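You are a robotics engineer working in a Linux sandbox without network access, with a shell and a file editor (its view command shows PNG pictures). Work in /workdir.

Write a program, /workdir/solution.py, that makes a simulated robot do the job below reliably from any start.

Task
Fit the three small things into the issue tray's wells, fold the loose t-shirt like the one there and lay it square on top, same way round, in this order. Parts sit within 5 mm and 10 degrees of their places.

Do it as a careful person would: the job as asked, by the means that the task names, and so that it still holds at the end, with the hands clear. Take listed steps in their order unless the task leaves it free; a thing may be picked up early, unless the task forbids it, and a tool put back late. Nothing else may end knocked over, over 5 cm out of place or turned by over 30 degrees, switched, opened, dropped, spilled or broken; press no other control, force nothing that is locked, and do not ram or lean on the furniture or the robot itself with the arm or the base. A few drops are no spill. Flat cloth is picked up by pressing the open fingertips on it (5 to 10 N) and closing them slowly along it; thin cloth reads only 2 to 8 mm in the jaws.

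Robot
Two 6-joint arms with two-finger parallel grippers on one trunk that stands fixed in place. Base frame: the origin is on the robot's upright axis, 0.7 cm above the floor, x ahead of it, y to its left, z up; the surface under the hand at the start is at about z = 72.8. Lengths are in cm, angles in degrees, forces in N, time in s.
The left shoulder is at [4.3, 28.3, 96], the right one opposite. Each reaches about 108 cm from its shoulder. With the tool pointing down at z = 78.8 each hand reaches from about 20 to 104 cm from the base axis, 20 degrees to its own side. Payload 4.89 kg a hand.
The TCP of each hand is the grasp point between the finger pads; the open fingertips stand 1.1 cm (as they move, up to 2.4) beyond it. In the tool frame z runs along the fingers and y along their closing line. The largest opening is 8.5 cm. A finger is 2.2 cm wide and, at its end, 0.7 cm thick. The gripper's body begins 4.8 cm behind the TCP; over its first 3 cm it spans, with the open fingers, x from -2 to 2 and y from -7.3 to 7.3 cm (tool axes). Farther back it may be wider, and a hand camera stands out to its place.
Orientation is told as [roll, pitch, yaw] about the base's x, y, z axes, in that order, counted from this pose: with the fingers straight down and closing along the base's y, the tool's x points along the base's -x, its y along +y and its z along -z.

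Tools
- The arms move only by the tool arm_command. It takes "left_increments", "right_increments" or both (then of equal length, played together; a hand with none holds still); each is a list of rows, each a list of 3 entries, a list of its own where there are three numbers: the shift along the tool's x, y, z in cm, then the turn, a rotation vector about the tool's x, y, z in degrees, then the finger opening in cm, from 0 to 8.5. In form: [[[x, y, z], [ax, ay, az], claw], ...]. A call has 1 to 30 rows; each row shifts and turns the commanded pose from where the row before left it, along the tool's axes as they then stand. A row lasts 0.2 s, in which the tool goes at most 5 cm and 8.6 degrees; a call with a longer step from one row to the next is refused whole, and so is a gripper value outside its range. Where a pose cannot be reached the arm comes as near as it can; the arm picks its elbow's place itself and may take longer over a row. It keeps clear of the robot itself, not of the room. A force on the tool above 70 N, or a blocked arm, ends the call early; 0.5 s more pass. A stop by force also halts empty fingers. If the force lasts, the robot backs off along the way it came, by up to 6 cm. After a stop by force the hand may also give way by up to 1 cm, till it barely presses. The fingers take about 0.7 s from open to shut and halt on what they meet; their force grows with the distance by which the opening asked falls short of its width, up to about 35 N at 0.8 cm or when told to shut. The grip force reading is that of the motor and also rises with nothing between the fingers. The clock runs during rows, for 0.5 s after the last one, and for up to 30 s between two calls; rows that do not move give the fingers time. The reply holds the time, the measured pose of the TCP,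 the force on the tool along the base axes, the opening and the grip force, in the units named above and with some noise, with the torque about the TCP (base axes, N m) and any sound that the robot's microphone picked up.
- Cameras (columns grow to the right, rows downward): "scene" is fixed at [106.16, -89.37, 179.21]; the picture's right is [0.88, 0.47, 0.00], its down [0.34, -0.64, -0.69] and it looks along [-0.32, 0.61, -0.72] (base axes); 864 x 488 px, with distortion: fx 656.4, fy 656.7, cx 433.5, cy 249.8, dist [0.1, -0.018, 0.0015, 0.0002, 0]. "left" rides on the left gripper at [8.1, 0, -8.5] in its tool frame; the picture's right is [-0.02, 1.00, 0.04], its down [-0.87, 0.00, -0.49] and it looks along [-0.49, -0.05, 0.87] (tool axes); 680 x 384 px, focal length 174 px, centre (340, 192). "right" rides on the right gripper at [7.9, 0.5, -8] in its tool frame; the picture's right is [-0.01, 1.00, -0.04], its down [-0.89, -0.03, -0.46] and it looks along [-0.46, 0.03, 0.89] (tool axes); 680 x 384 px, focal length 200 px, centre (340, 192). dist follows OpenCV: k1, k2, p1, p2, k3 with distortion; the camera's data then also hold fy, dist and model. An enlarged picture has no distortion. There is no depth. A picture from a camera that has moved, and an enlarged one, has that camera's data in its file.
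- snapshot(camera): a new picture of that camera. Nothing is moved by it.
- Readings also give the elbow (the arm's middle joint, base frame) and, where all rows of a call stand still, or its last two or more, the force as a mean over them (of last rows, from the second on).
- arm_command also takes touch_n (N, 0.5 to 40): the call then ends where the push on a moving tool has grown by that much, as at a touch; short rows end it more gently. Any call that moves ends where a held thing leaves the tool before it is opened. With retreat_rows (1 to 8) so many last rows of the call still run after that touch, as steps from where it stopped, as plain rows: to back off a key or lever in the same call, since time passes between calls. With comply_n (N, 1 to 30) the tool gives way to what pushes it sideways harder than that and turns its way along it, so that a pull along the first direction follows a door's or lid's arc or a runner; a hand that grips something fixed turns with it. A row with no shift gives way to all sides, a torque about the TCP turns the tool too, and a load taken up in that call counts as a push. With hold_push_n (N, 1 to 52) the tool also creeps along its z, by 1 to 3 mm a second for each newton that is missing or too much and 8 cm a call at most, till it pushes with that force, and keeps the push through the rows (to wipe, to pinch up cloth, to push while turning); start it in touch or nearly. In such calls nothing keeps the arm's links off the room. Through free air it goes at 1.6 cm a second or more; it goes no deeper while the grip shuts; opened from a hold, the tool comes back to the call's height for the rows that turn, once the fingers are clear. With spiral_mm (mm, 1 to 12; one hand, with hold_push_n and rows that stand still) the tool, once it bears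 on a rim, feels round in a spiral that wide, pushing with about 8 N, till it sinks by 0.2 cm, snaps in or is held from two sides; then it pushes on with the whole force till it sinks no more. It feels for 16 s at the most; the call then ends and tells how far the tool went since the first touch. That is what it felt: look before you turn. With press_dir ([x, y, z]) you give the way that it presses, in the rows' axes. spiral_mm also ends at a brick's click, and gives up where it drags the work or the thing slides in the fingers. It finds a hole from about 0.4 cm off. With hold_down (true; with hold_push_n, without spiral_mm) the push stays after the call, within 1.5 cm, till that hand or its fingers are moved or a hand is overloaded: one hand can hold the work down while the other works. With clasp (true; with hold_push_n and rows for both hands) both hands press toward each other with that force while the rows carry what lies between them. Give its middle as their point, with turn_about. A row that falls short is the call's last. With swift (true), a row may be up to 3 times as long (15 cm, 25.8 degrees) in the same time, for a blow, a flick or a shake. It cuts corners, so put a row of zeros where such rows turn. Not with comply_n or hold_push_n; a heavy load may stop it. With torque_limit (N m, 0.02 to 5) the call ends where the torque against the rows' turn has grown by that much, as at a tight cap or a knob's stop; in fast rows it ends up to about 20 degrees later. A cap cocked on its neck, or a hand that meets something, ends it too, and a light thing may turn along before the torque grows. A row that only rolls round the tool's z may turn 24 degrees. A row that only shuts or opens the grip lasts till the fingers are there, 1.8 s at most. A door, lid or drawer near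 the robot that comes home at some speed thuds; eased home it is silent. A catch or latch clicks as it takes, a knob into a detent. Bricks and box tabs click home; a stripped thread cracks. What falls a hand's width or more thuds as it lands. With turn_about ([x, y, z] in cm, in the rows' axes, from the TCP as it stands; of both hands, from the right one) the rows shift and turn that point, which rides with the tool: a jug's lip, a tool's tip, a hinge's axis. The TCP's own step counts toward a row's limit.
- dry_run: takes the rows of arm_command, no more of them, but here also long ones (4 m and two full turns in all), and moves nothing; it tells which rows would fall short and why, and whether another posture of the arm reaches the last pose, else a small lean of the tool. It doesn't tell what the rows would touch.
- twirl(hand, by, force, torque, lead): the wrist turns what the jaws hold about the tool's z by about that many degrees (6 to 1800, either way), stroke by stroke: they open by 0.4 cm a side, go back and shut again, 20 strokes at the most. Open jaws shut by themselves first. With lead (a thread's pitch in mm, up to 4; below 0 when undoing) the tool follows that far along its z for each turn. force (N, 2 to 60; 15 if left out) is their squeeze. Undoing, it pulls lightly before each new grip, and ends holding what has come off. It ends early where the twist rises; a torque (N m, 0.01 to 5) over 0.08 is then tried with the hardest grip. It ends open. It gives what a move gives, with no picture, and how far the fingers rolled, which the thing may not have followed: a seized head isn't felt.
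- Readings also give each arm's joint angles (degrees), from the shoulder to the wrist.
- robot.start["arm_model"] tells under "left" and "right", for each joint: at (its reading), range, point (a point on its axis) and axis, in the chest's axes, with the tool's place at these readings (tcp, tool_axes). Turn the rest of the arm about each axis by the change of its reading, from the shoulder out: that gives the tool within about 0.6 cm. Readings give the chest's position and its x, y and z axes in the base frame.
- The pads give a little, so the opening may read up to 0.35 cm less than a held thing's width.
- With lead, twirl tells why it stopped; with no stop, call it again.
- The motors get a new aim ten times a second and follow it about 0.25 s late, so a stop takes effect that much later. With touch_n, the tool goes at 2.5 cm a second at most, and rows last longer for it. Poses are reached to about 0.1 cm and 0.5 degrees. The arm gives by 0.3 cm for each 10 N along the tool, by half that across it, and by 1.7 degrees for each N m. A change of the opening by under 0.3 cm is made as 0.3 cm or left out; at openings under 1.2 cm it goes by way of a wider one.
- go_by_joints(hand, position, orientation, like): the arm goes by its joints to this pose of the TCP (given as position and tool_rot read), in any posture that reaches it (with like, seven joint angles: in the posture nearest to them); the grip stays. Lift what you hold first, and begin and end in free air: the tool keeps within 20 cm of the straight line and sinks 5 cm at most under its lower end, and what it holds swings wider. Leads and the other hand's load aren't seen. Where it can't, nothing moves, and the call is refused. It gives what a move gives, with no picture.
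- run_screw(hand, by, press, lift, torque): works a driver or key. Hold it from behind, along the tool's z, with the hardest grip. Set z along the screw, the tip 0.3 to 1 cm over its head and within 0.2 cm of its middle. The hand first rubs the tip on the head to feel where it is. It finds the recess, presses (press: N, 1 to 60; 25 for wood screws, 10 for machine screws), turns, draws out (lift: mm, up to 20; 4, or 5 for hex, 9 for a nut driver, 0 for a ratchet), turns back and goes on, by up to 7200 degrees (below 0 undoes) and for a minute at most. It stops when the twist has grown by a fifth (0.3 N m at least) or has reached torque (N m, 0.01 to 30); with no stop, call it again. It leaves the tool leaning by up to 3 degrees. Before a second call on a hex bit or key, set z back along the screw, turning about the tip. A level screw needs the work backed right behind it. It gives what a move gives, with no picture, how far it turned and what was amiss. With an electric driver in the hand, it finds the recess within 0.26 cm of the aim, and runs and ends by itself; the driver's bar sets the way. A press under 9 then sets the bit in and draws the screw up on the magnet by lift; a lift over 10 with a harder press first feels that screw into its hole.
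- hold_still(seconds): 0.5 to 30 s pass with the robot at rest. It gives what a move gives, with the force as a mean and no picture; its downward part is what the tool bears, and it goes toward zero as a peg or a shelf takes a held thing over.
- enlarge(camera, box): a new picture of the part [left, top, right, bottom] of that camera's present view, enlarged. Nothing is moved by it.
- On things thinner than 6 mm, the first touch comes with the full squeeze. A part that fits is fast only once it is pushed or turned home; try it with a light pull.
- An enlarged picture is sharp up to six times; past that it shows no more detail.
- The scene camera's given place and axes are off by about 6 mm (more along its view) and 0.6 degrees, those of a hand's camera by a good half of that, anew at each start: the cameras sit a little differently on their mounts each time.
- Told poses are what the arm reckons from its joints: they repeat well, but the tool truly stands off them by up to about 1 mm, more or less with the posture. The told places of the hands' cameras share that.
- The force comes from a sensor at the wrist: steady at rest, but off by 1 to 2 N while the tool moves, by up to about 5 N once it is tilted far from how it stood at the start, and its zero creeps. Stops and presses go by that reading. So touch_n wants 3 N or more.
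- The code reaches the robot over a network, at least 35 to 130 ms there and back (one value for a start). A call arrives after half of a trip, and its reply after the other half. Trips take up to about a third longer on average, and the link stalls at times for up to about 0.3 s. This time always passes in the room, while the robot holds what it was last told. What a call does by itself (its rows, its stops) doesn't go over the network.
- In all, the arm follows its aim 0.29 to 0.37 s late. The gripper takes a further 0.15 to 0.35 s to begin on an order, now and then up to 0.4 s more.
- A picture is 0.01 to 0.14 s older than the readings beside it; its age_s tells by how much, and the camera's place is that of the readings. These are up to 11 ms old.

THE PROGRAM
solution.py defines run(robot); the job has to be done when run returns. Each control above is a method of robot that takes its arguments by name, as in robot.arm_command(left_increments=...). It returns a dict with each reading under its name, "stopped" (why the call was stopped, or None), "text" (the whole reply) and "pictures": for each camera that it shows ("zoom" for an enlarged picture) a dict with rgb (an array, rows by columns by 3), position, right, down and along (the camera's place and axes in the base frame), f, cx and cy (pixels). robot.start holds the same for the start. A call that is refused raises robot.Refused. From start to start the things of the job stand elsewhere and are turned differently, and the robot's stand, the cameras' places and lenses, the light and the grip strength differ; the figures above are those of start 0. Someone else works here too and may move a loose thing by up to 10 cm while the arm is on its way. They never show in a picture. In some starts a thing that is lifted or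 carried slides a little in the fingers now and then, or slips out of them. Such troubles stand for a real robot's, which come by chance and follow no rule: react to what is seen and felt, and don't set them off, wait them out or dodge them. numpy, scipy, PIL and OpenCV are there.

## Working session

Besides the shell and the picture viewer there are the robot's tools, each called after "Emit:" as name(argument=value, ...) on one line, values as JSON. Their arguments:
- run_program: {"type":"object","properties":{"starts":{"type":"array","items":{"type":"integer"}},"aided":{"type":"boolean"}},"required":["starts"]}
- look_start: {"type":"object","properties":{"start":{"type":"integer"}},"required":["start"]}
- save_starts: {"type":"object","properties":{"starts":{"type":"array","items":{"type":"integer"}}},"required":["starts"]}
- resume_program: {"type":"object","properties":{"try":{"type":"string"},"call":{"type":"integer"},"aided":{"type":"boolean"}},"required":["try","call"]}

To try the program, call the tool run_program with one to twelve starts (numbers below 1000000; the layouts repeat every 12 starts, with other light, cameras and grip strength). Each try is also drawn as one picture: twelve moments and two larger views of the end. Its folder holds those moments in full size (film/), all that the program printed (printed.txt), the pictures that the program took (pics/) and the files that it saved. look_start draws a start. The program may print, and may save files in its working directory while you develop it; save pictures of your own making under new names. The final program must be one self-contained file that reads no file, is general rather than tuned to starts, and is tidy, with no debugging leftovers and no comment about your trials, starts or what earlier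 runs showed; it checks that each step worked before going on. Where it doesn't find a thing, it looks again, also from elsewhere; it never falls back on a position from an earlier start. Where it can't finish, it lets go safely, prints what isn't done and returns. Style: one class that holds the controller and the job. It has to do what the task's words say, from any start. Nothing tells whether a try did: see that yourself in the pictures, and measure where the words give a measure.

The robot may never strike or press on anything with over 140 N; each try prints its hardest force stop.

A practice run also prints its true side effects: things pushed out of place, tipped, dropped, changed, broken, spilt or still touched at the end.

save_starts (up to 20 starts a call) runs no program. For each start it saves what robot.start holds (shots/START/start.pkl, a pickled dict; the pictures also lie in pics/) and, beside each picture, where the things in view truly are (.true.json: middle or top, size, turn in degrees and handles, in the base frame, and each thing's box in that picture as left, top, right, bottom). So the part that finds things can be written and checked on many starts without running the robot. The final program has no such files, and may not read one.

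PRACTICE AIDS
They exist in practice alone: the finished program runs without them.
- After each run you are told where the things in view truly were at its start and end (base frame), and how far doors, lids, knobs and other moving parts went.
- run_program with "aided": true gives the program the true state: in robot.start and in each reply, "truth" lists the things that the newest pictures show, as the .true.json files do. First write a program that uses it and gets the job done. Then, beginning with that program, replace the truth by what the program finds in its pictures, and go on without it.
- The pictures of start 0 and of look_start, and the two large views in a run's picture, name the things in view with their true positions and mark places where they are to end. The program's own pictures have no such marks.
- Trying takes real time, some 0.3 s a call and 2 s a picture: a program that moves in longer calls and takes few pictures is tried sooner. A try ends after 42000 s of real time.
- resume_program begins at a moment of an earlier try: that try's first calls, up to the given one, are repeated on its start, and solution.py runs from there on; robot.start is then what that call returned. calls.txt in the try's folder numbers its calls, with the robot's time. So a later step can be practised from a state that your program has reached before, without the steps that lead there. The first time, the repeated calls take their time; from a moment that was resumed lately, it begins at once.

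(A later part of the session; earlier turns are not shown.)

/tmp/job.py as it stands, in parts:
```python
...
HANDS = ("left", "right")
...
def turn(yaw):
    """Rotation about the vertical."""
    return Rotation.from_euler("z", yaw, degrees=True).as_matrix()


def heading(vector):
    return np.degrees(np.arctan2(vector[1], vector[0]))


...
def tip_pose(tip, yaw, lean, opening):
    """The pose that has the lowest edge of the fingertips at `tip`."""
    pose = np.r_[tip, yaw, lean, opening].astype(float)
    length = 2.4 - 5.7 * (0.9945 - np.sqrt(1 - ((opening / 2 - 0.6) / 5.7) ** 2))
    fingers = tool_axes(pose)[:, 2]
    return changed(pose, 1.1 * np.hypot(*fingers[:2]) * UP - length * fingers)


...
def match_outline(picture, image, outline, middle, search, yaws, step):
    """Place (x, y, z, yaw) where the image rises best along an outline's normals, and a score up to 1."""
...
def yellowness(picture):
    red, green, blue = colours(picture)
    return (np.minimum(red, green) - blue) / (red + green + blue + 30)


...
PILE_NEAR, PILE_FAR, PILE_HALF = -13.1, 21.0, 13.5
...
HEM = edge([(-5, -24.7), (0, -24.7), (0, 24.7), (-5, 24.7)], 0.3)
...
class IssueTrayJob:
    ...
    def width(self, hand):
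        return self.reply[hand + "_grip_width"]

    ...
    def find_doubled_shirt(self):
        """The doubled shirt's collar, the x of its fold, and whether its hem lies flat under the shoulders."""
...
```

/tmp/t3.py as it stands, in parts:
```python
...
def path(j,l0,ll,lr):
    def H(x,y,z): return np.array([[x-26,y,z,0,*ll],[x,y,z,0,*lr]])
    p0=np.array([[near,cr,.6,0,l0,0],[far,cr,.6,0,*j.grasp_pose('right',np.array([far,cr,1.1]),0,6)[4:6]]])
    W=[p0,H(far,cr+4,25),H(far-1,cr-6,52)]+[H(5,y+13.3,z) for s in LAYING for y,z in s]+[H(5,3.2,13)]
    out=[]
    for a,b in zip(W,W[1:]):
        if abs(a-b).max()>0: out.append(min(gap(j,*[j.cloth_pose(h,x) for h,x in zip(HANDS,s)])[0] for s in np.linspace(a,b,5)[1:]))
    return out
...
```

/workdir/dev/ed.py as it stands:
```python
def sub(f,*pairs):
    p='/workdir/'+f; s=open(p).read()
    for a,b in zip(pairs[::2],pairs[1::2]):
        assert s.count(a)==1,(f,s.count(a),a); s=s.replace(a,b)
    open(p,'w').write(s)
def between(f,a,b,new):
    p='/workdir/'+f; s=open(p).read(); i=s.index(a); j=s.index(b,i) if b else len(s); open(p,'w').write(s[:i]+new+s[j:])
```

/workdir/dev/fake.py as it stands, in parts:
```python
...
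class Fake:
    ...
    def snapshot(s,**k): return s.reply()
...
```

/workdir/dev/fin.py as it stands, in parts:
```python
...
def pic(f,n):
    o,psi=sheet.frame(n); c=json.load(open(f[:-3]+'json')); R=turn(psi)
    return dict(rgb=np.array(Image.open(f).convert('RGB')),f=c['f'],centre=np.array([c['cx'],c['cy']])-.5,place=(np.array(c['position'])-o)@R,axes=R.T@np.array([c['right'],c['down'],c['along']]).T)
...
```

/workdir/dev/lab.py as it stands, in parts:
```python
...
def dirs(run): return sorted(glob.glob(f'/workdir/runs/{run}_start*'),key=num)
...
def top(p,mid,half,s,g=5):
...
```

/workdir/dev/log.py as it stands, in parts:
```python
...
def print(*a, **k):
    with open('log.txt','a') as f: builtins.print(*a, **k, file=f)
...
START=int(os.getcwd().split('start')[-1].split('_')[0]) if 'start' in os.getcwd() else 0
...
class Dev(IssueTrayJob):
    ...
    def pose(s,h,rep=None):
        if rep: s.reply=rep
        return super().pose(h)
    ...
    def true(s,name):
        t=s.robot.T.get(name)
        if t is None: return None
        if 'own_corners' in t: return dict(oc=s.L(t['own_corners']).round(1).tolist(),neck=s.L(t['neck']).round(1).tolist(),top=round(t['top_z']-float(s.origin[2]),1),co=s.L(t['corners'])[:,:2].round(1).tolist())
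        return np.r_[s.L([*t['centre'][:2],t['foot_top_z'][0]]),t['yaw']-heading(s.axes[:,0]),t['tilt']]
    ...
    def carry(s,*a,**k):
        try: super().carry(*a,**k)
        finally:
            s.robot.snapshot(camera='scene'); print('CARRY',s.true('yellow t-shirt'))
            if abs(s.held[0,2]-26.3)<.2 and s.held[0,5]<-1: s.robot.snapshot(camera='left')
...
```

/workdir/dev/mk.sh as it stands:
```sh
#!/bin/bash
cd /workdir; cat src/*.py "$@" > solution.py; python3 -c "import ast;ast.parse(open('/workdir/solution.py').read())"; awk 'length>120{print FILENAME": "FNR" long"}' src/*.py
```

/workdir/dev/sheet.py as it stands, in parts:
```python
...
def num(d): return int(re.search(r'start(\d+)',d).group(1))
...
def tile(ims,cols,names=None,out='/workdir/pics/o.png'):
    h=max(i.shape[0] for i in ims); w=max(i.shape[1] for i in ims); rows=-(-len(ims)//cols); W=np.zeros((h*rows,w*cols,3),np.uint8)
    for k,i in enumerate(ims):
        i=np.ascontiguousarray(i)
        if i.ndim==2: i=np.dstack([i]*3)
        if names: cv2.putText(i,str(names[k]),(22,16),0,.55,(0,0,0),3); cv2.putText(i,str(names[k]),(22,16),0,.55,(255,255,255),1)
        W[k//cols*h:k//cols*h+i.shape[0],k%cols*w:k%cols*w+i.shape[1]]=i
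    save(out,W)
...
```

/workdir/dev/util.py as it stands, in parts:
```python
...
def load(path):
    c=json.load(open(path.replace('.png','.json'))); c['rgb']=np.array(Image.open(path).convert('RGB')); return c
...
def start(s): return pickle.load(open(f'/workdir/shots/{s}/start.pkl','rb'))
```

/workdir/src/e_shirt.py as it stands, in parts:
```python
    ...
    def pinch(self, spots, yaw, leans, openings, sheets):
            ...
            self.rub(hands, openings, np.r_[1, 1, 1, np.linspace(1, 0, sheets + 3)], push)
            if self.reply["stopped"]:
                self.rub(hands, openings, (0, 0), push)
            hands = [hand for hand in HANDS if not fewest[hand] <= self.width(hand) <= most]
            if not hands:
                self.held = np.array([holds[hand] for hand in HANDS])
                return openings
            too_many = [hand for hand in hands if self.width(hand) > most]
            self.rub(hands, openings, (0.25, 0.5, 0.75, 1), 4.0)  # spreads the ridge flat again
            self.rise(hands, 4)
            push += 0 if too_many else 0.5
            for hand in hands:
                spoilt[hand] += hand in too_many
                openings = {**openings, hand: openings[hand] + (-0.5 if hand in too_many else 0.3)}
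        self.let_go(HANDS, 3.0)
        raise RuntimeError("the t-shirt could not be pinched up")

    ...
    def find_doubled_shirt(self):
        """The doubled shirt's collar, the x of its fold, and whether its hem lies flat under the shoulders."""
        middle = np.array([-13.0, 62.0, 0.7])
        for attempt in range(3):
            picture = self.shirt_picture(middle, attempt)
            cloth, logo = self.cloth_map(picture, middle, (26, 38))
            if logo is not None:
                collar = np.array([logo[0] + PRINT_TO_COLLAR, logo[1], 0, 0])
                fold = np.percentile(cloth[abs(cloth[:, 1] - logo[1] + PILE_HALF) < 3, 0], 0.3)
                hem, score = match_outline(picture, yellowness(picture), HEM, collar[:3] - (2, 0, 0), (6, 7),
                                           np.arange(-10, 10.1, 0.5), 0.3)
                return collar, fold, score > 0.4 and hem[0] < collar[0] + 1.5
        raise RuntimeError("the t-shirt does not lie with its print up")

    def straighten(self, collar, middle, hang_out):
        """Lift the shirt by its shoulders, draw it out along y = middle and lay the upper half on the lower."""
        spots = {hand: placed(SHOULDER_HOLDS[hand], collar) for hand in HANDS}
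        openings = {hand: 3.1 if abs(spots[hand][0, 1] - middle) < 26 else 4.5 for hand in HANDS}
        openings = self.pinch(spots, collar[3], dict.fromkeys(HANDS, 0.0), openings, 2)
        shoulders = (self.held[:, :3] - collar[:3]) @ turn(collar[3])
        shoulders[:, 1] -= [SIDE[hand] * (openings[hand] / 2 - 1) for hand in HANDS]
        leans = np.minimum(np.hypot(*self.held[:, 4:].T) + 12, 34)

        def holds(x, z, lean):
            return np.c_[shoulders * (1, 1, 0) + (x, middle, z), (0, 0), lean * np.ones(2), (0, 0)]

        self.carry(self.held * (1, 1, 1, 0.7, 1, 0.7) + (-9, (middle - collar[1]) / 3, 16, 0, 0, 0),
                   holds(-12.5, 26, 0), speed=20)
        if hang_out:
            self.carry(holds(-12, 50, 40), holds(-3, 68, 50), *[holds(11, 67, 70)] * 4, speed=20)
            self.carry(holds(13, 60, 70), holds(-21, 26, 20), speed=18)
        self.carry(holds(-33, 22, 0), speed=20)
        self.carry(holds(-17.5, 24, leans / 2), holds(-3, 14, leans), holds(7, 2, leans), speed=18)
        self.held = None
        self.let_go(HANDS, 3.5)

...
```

```bash
cd /workdir; python3 dev/fin.py 034; cp pics/o.png pics/o1.png; cat > dev/h1.py <<'E'
import sys; sys.path.insert(0,'/workdir/dev')
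from lab import *
from fin import pic
ims=[];nm=[]; only=list(map(int,sys.argv[2:]))
for run in sys.argv[1].split(','):
  for d in dirs(run):
    n=num(d); P=[pic(f,n) for f in sorted(glob.glob(d+'/pics/*_zoom.png'))]
    c=[p for p in P if p['place'][2]>44 and p['place'][1]>45][1:]; out=[]
    for p in c:
        j=IssueTrayJob.__new__(IssueTrayJob); j.shirt_picture=lambda *a:p
        try: collar,fold,flat=j.find_doubled_shirt()
        except RuntimeError: continue
        hem,sc=match_outline(p,yellowness(p),HEM,collar[:3]-(2,0,0),(6,7),np.arange(-10,10.1,.5),.3)
        out.append(f'collar {collar[:2].round(1)} len {collar[0]-fold:.1f} hem {(hem-collar)[[0,1,3]].round(1)} {sc:.2f} {flat}')
        if n in only or (not only and len(c)>1): ims.append(top(p,(-10,62,.7),(23,34),5.5,10)); nm.append(n)
    print(n,*out,sep=' | ')
if ims: tile(ims,4,nm)
E
python3 dev/h1.py 031,034
```

```text
36000 tray [-11.6  14.    0.    1.2] 0.74 out near/right/far/left [-0.5 -0.3  0.8  0.5] size [34.4 27.2] print [-1.8  0.9]
36001 tray [-12.6  13.1   0.    1.5] 0.71 out near/right/far/left [-0.5  0.3  0.2  0.7] size [33.8 28. ] print [-2.6 -0.3]
36002 tray [-11.3  13.7   0.    0.8] 0.68 out near/right/far/left [-0.9  0.5  2.   0.5] size [35.2 28. ] print [-1.8 -0.2]
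36003 tray [-11.   12.7   0.    0. ] 0.7 out near/right/far/left [-0.1  0.5  0.9 -0.1] size [34.9 27.4] print [-2.1  0. ]
36004 tray [-11.2  13.    0.    0.8] 0.75 out near/right/far/left [-0.1  0.1  2.2  0.3] size [36.2 27.4] print [-1.9  0.3]
36005 tray [-11.6  13.5   0.    1. ] 0.7 out near/right/far/left [ 0.3  0.1 -0.2 -0.1] size [34.2 27. ] print [-1.9  0.9]
36006 tray [-11.   14.2   0.    0.8] 0.72 out near/right/far/left [0.3 0.3 1.  0.9] size [35.4 28.2] print [-2.   0.6]
36007 tray [-11.2  13.    0.    0.8] 0.68 out near/right/far/left [-0.9 -0.1  1.8  0.9] size [35.  27.8] print [-2.3  0.4]
36008 tray [-11.1  13.1   0.    1.5] 0.75 out near/right/far/left [-0.1  0.3  0.2 -0.1] size [34.2 27.2] print [-3.   0.1]
36009 tray [-11.2  13.5   0.    1.5] 0.68 out near/right/far/left [ 0.7  0.5 -0.2 -0.3] size [34.6 27.2] print [-2.1 -0.5]
36010 tray [-10.9  14.    0.    0.8] 0.7 out near/right/far/left [-0.9  0.1  2.6 -0.3] size [35.8 26.8] print [-1.9 -0.3]
36011 tray [-11.   13.1   0.    0.8] 0.72 out near/right/far/left [ 0.1 -0.3  0.4 -0.1] size [34.6 26.6] print [-2.1  0.9]
2400
2401
2402 | collar [ 6.3 62.6] len 35.1 hem [-2.3  1.2  1. ] 0.62 True
2403
2404
2405 | collar [ 5.7 62.2] len 33.5 hem [-0.8  1.2  0. ] 0.73 True
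2406 | collar [ 5.3 61.6] len 34.3 hem [-1.1  1.2  1.5] 0.64 True
2407 | collar [ 5.8 60.8] len 32.8 hem [-2.3 -1.8  4.5] 0.58 True
2408 | collar [ 6.1 62.4] len 34.3 hem [-1.7  0.3 -0.5] 0.71 True
2409 | collar [ 7.4 61.4] len 34.8 hem [-1.7 -1.5 -1.5] 0.77 True
2410 | collar [ 5.9 61.6] len 33.9 hem [-0.2  0.9  1.5] 0.76 True
2411
36000 | collar [ 5.9 62.2] len 34.3 hem [-1.4  0.6  0.5] 0.69 True
36001
36002 | collar [ 6.6 62. ] len 34.6 hem [-0.8 -1.2 -3. ] 0.73 True
36003 | collar [ 6.9 61.3] len 35.1 hem [-1.4 -0.6 -2. ] 0.64 True
36004
36005 | collar [ 5.8 62.4] len 34.2 hem [-1.7  0.3 -0.5] 0.73 True
36006 | collar [ 5.9 62.9] len 34.5 hem [-0.8  1.2  0. ] 0.69 True
36007
36008 | collar [ 6.6 61.5] len 34.0 hem [ 0.4 -0.9 -1.5] 0.78 True
36009 | collar [ 6.3 62.1] len 34.9 hem [-1.7  0.6  1. ] 0.66 True
36010 | collar [ 7.4 62.2] len 34.2 hem [ 0.4 -3.  -6. ] 0.79 True
36011
```

View /workdir/pics/o1.png

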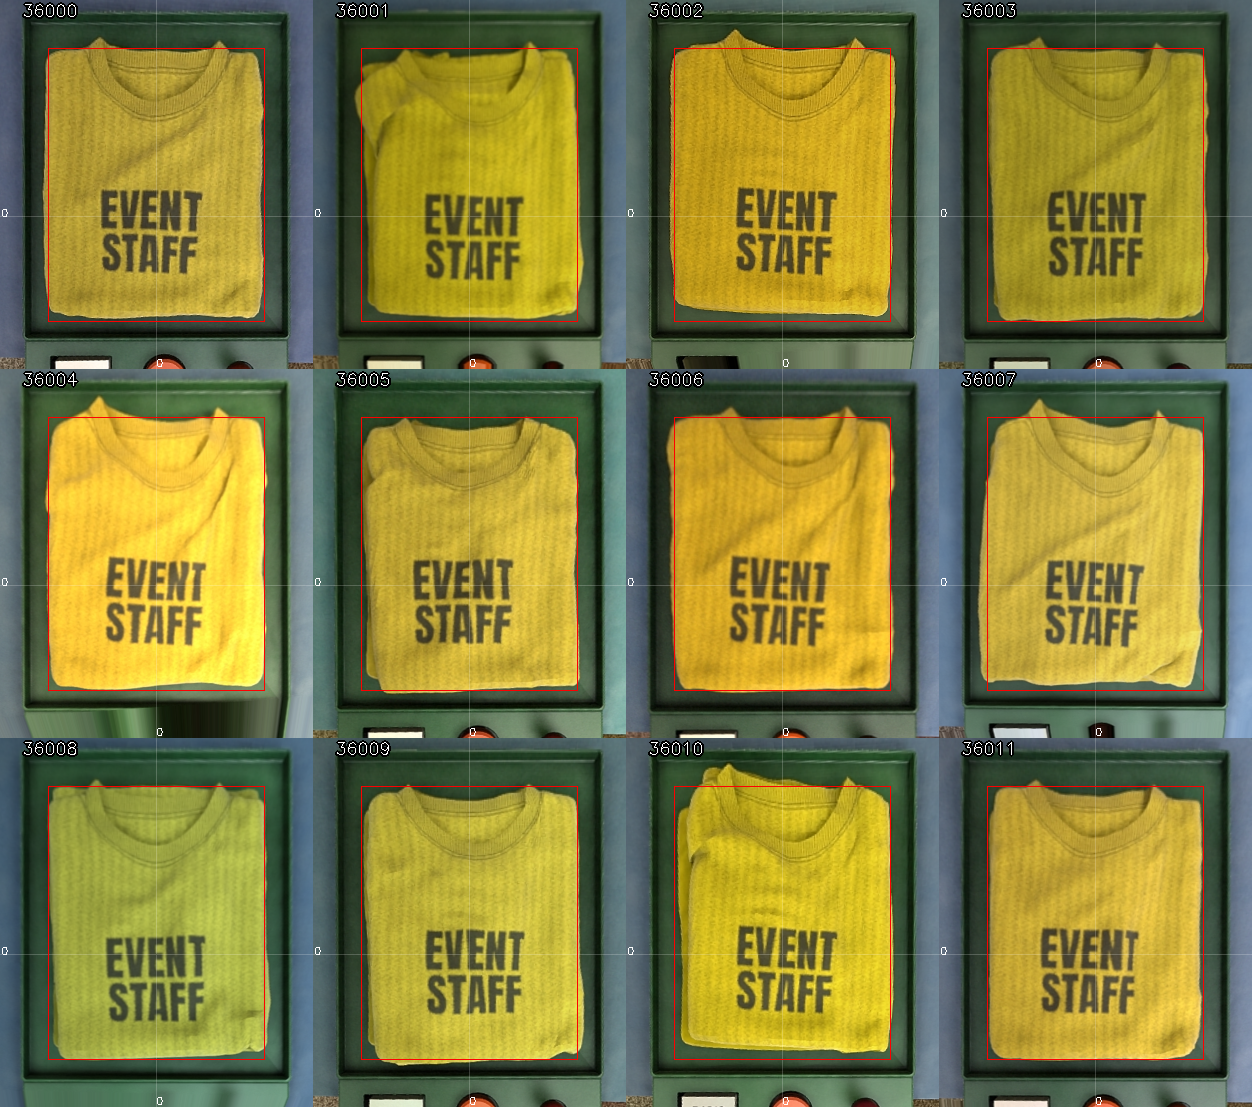

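View /workdir/pics/o.png

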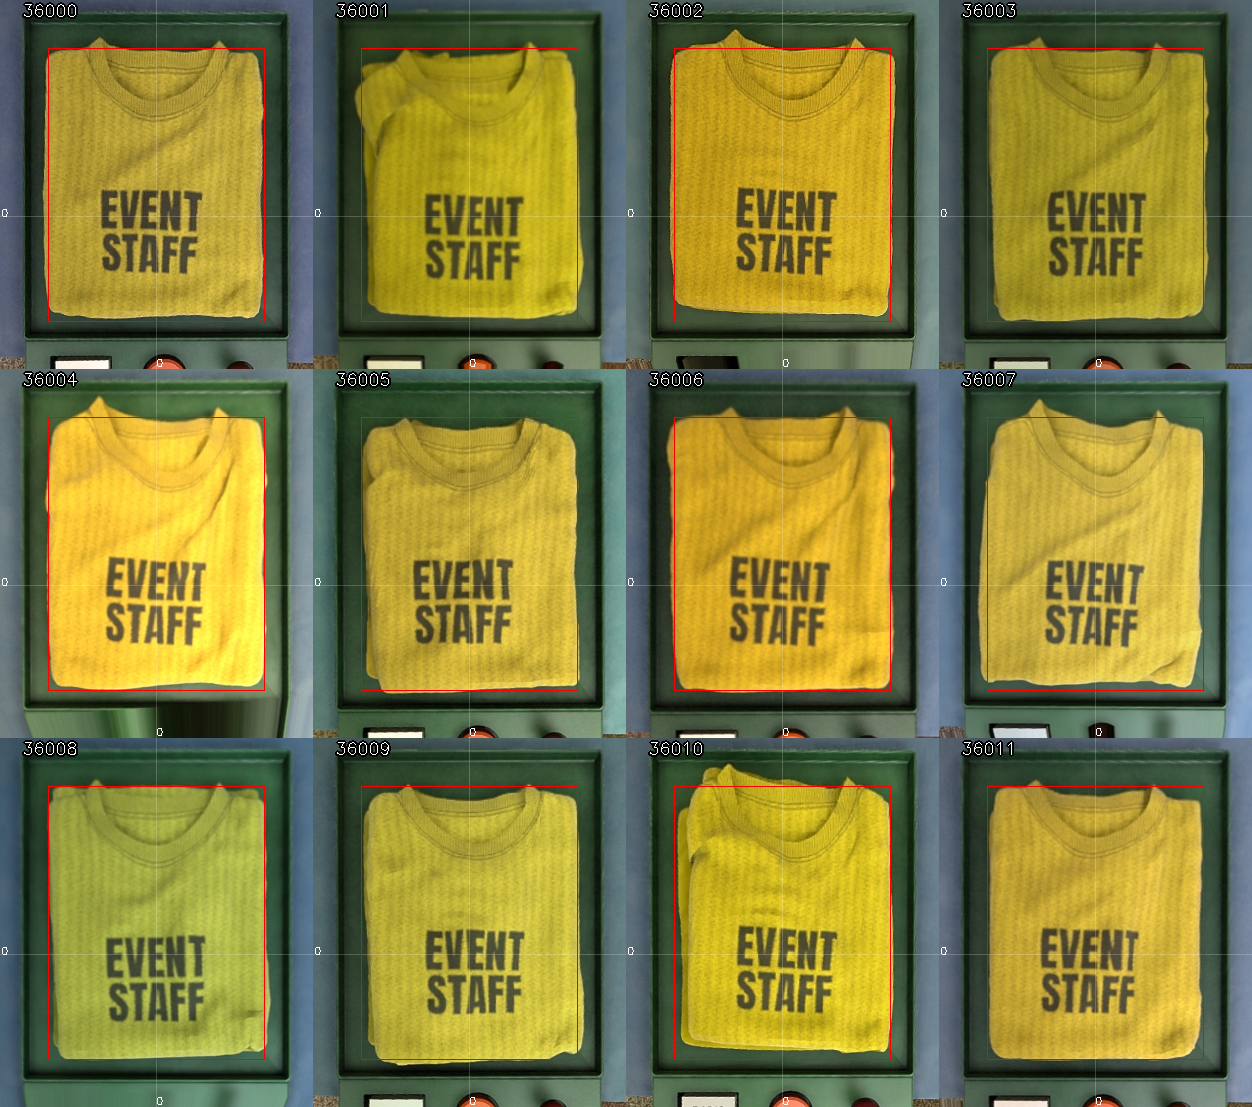

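```bash
cd /workdir; sed -i "s/c=\[p for p in P if p\['place'\]\[2\]>44 and p\['place'\]\[1\]>45\]\[1:\]/c=[p for p in P if p['place'][2]>44 and p['place'][1]>52 and p['place'][0]<-17][-2:]/" dev/h1.py; python3 dev/h1.py 031,034 36001 36010 36004 2407 36006| cut -c1-150; for n in 36001 36010 36002 36003 36005 36008; do echo $n $(awk '{t=$2; if($1>76 && $1<112) printf "%s%.0f ",substr($4,1,1),t-p; p=t}' runs/034_start$n/calls.txt); done
```

```text
2400
2401 | collar [ 5.5 61.3] len 34.1 hem [-0.8  1.2  1.5] 0.76 True
2402 | collar [ 6.3 62.6] len 35.1 hem [-2.3  1.2  1. ] 0.62 True
2403 | collar [ 6. 62.] len 33.8 hem [ 1.  -0.9 -2.5] 0.78 True
2404 | collar [ 6.3 62.1] len 34.5 hem [-2.   1.5  2. ] 0.67 True
2405 | collar [ 5.7 62.2] len 33.5 hem [-0.8  1.2  0. ] 0.73 True
2406 | collar [ 5.3 61.6] len 34.3 hem [-1.1  1.2  1.5] 0.64 True
2407 | collar [ 6.1 61.6] len 32.7 hem [ 1.9 -1.2 -2. ] 0.78 False | collar [ 5.8 60.8] len 32.8 hem [-2.3 -1.8  4.5] 0.58 True
2408 | collar [ 6.1 62.4] len 34.3 hem [-1.7  0.3 -0.5] 0.71 True
2409 | collar [ 7.4 61.4] len 34.8 hem [-1.7 -1.5 -1.5] 0.77 True
2410 | collar [ 5.9 61.6] len 33.9 hem [-0.2  0.9  1.5] 0.76 True
2411 | collar [ 5.3 62.4] len 33.1 hem [ 0.7  0.3 -0.5] 0.78 True
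36000 | collar [ 5.9 62.2] len 34.3 hem [-1.4  0.6  0.5] 0.69 True
36001 | collar [ 4.8 61.5] len 33.8 hem [ 0.1 -2.1 -3.5] 0.79 True
36002 | collar [ 6.6 62. ] len 34.6 hem [-0.8 -1.2 -3. ] 0.73 True
36003 | collar [ 6.9 61.3] len 35.1 hem [-1.4 -0.6 -2. ] 0.64 True
36004 | collar [ 6.3 61.7] len 34.5 hem [-1.1  1.5  1. ] 0.63 True
36005 | collar [ 5.8 62.4] len 34.2 hem [-1.7  0.3 -0.5] 0.73 True
36006 | collar [ 5.9 62.9] len 34.5 hem [-0.8  1.2  0. ] 0.69 True
36007 | collar [ 6.5 61.9] len 34.3 hem [-1.4  0.6  0. ] 0.68 True
36008 | collar [ 6.6 61.5] len 34.0 hem [ 0.4 -0.9 -1.5] 0.78 True
36009 | collar [ 6.3 62.1] len 34.9 hem [-1.7  0.6  1. ] 0.66 True
36010 | collar [ 7.4 62.2] len 34.2 hem [ 0.4 -3.  -6. ] 0.79 True
36011 | collar [ 6.5 61.5] len 34.5 hem [-1.1  0.  -0.5] 0.68 True
36001 e0 a4 e0 a5 a1 a9 a2 a1 a1 a1 a8 a2 a1 a1 a1 a3 a3 a1 a2 a1 a4 a3 a2 a4 a2 a1 a3 a2 e0 a3 a1 a2 a1 a4 a2
36010 a3 e0 a5 a2 a9 a2 a1 a1 a1 a7 a3 a2 a4 a2 a1 a3 a2 e0 a3 a1 a2 a2 a4 a2 a1 a2 e0 a2 e0 a4 a1 a6 a4 a2 a2
36002 a3 e0 a5 a1 a10 a2 a1 a1 a1 a4 a3 a2 a4 a2 a1 a3 a2 e0 a3 a1 a2 a2 a4 a2 a1 a2 e0 a2 e0 a3 a1 a6 a3 a2 a2
36003 a4 e0 a6 a1 a9 a2 a1 a1 a1 a8 a3 a2 a4 a2 a2 a3 a2 e0 a3 a1 a2 a1 a4 a2 a1 a2 e0 a2 e0 a4 a1 a6 a3 a3 a2
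36005 a4 e0 a5 a1 a9 a2 a1 a2 a1 a9 a3 a2 a4 a1 a1 a3 a2 e0 a3 a1 a2 a2 a4 a2 a1 a2 e0 a2 e0 a4 a1 a10 a3 a2 a3
36008 a4 e0 a6 a2 a9 a2 a1 a1 a1 a4 a3 a2 a4 a2 a1 a3 a2 e0 a3 a1 a2 a2 a4 a2 a1 a2 e0 a2 e0 a5 a2 a10 a3 a3 a2
```

View /workdir/pics/o.png

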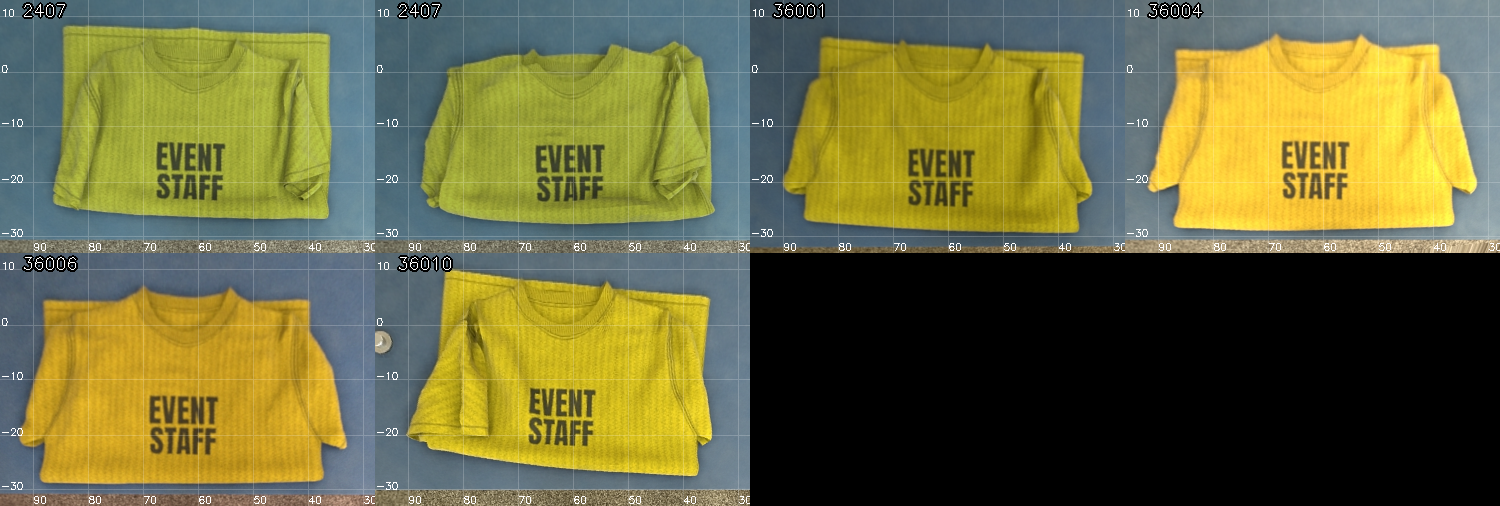

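```bash
cd /workdir; cat > dev/r4.py <<'E'
def run(robot):
    if 'right' not in robot.start.get('pictures',{}): robot.start['pictures']=robot.snapshot(camera='right')['pictures']
    s=Dev(robot); o,psi=pickle.load(open('/workdir/dev/frames.pkl','rb'))[START%12]; s.origin,s.axes=o,turn(psi); s.opening={'left':0,'right':0}
    Dev.carry=IssueTrayJob.carry
    def tip(h):
        p=s.pose(h); return np.r_[p[:3]-tip_pose((0,0,0),p[3],p[4:6],0)[:3],p[3:6]]
    s.held=np.array([tip(h) for h in HANDS]); builtins.print(s.held[:,:3].round(1).tolist(),[s.width(h) for h in HANDS])
    narrow=s.held[0,1]<67; middle=61.8
    sh=np.array([(-5.3,14.7,0) if narrow else (-6.8,18.7,0),(-6.8,-17.75,0)])
    def holds(x,z,more=0): return np.c_[sh+(x,middle,z)+[(-more,0,0),(0,0,0)],np.zeros((2,3))]
    def say(t):
        s.robot.snapshot(camera='scene'); s.robot.snapshot(camera='right'); c=np.array(s.true('yellow t-shirt')['oc'])[:2,:2]; builtins.print(t,c.tolist(),round(heading(c[0]-c[1])-90,1),s.width('left'),s.width('right'))
    s.carry(s.held*(1,1,1,.7,1,.7)+(-9,4.2,16,0,0,0),holds(-12.5,26),speed=20); say('up')
    s.carry(holds(-33,22),speed=20); say(0); s.robot.snapshot(camera='left')
    for m in (1.5,3,4.5): s.carry(holds(-33,22,m),speed=10); say(m)
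E
dev/mk.sh dev/log.py dev/r4.py
```

```text
(no output)
```

Emit:
resume_program(try="034_start36010", call=86, aided=true)

```text
start 36010: the program ran to its end; ended at 166 s after 17 calls; force stops 0; side effects: staff tee is still touched; picture: runs/035_start36010/film.png
truly, at the start (base frame, cm): log book middle [67.1, 31.0, 73.8], turned -67.0 degrees; earpiece case middle [91.8, -23.4, 74.1], turned -97.0 degrees; torch middle [92.1, -15.6, 77.5], turned -111.0 degrees; yellow t-shirt middle [85.5, 12.1, 73.3], its own corners (two of the hem, then the upper outer ends) [[108.2, 38.7, 73.0], [105.2, -11.0, 73.0], [70.8, -23.7, 73.2], [102.0, 40.9, 73.2]], the middle of its top edge [98.3, 2.6, 73.5], 61% lying open; issue tray middle [86.4, -46.1, 74.0], turned -94.0 degrees; folded yellow t-shirt middle [91.0, -46.4, 74.2]
truly, at the end (base frame, cm): log book middle [65.6, -34.7, 74.4], turned -94.0 degrees; earpiece case middle [64.7, -45.8, 74.7], turned -91.0 degrees; torch middle [64.3, -55.8, 78.1], turned -112.0 degrees; yellow t-shirt middle [61.2, 16.2, 79.2], its own corners (two of the hem, then the upper outer ends) [[94.5, 38.3, 73.0], [89.7, -10.0, 73.1], [52.9, 3.2, 80.3], [56.6, 30.2, 79.9]], the middle of its top edge [52.7, 18.2, 92.0], 64% lying open
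[[12.0, 64.3, 0.3], [-2.5, 33.7, 0.3]] [0.25, 0.36]
up [[17.9, 83.8], [16.0, 35.6]] -2.3 0.25 0.36
0 [[5.4, 84.2], [3.6, 35.7]] -2.1 0.25 0.36
1.5 [[5.3, 84.1], [3.3, 35.7]] -2.4 0.25 0.36
3 [[4.1, 84.4], [2.0, 35.9]] -2.5 0.25 0.36
4.5 [[3.0, 84.7], [1.1, 36.2]] -2.2 0.25 0.36
```

Emit:
resume_program(try="034_start36001", call=97, aided=true)

```text
start 36001: the program ran to its end; ended at 179 s after 17 calls; force stops 0; side effects: staff tee is still touched; picture: runs/036_start36001/film.png
truly, at the start (base frame, cm): log book middle [65.4, 26.2, 75.1], turned -97.0 degrees; earpiece case middle [93.4, -15.5, 75.4], turned -85.0 degrees; torch middle [80.3, -20.1, 78.8], turned -106.0 degrees; yellow t-shirt middle [84.3, 16.3, 74.7], its own corners (two of the hem, then the upper outer ends) [[106.5, 43.3, 74.4], [104.5, -6.4, 74.4], [70.4, -19.9, 74.5], [100.2, 45.5, 74.5]], the middle of its top edge [97.3, 7.1, 74.8], 61% lying open; issue tray middle [86.6, -41.9, 75.3], turned -92.0 degrees; folded yellow t-shirt middle [91.2, -42.1, 75.5]
truly, at the end (base frame, cm): log book middle [65.3, -31.0, 75.7], turned -92.0 degrees; earpiece case middle [64.9, -42.1, 76.0], turned -94.0 degrees; torch middle [64.7, -52.0, 79.4], turned -106.0 degrees; yellow t-shirt middle [60.4, 20.4, 80.7], its own corners (two of the hem, then the upper outer ends) [[94.1, 42.6, 74.4], [90.6, -5.7, 74.4], [53.3, 6.9, 81.8], [53.2, 42.3, 83.2]], the middle of its top edge [52.1, 21.2, 91.7], 67% lying open
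[[11.4, 68.9, 0.4], [-2.5, 33.6, 0.1]] [0.23, 0.34]
up [[17.7, 83.7], [16.0, 35.7]] -2.0 0.23 0.34
0 [[5.6, 84.2], [3.9, 36.0]] -2.0 0.23 0.34
1.5 [[5.6, 84.2], [3.9, 36.0]] -2.0 0.23 0.34
3 [[5.4, 84.2], [3.5, 36.0]] -2.3 0.23 0.34
4.5 [[4.1, 84.7], [2.5, 36.3]] -1.9 0.23 0.34
```

```bash
cd /workdir; python3 - <<'E'
import sys; sys.path.insert(0,'/workdir/dev')
from lab import *
for d in dirs('030'):
    p=[p for p in (pickle.load(open(f,'rb')) for f in sorted(glob.glob(d+'/look*.pkl'))) if 'lies_neatly' in p['who']][0]; T=p['truth']; f=T['folded yellow t-shirt']; s=T['yellow t-shirt']; t=T['issue tray']
    if num(d)==120: print({k:v for k,v in f.items() if k!='box'}); print({k:v for k,v in s.items() if k not in('box',)})
    L=lambda q:((np.array(q)[...,:2]-t['centre'][:2])@turn(t['yaw']+90)[:2,:2]).round(1).tolist()
    print(num(d),s.get('size'),'neck',L(s['neck']),'hem',L(s['own_corners'][:2]),L(s['corners']))
E
```

```text
{'name': 'folded yellow t-shirt', 'centre': [80.1, -33.4, 74.1], 'corners': [[60.8, -45.1, 73.7], [94.7, -46.4, 74.6], [94.7, -20.4, 75.0], [63.1, -20.3, 74.0]], 'top_z': 75.2}
{'name': 'yellow t-shirt', 'centre': [78.2, -33.1, 76.4], 'corners': [[61.8, -44.1, 77.3], [93.6, -46.9, 76.0], [95.5, -21.3, 76.7], [64.4, -18.9, 76.4]], 'top_z': 78.5, 'own_corners': [[93.7, -35.3, 75.3], [93.0, -37.8, 75.3], [82.6, -26.3, 76.1], [81.5, -39.1, 75.2]], 'lies_open': 0.26, 'neck': [95.2, -34.4, 76.3]}
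120 None neck [19.7, 0.3] hem [[18.3, -0.7], [17.9, -3.3]] [[-12.7, -12.3], [19.2, -12.3], [18.9, 13.4], [-12.3, 13.1]]
121 None neck [19.4, -0.4] hem [[17.4, -2.0], [18.5, -4.3]] [[-12.4, -12.4], [18.3, -12.9], [19.4, 10.8], [-13.2, 11.0]]
122 None neck [18.9, 0.4] hem [[18.4, -0.3], [18.0, -4.9]] [[-12.2, -12.5], [19.0, -12.3], [17.9, 13.5], [-13.0, 11.9]]
123 None neck [20.0, -0.9] hem [[17.6, -1.3], [18.0, -4.3]] [[-12.9, -12.6], [19.1, -13.2], [19.9, 12.7], [-12.6, 12.2]]
124 None neck [20.1, 0.3] hem [[20.4, 3.2], [19.6, -2.8]] [[-11.1, -12.6], [19.6, -12.8], [20.4, 13.3], [-11.9, 13.4]]
125 None neck [20.6, -0.6] hem [[19.7, 0.2], [19.6, -3.8]] [[-13.1, -12.5], [19.5, -13.1], [18.9, 13.9], [-12.8, 11.5]]
126 None neck [19.4, 0.8] hem [[16.2, -3.4], [19.4, -5.5]] [[-13.4, -11.5], [18.6, -12.4], [19.9, 12.6], [-11.7, 11.8]]
127 None neck [18.5, 0.9] hem [[17.7, -0.6], [17.8, -2.4]] [[-12.7, -12.7], [19.7, -10.9], [18.0, 13.3], [-13.2, 12.5]]
128 None neck [19.9, -0.4] hem [[19.0, -1.4], [20.4, -9.2]] [[-11.4, -12.5], [21.0, -12.7], [19.1, 13.9], [-12.0, 12.4]]
129 None neck [19.9, 0.1] hem [[18.0, -0.2], [16.2, -1.9]] [[-12.8, -12.3], [19.2, -13.0], [20.0, 12.2], [-12.8, 11.9]]
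130 None neck [20.1, -1.1] hem [[19.6, -0.0], [20.9, -5.5]] [[-12.3, -13.5], [21.0, -12.5], [18.9, 13.9], [-12.3, 11.8]]
131 None neck [20.2, -1.0] hem [[18.0, -2.6], [17.7, -4.3]] [[-12.5, -12.3], [19.6, -12.3], [20.1, 10.7], [-12.0, 12.8]]
```

```bash
cd /workdir; python3 - <<'E'
import sys; sys.path.insert(0,'/workdir/dev')
from ed import sub
sub('src/e_shirt.py','holds(-33, 22, 0)','holds(-33.6, 22, 0)',
'(0.25, 0.5, 0.75, 1), 4.0)','(0.3, 0.6, 0.9, 1.2, 1.5), 4.0)',
'''                return collar, fold, score > 0.4 and hem[0] < collar[0] + 1.5
''','''                showing = hem[0] + PILE_HALF * abs(np.radians(hem[3])) - collar[0]
                return collar, fold, score > 0.4 and showing < 1.6
''')
E
dev/mk.sh dev/log.py; python3 dev/fake2.py 11
```

```text
11 t 496.0
(5.0, 'w3', 'w2', [-26.0, 49.0, 3.0])
```

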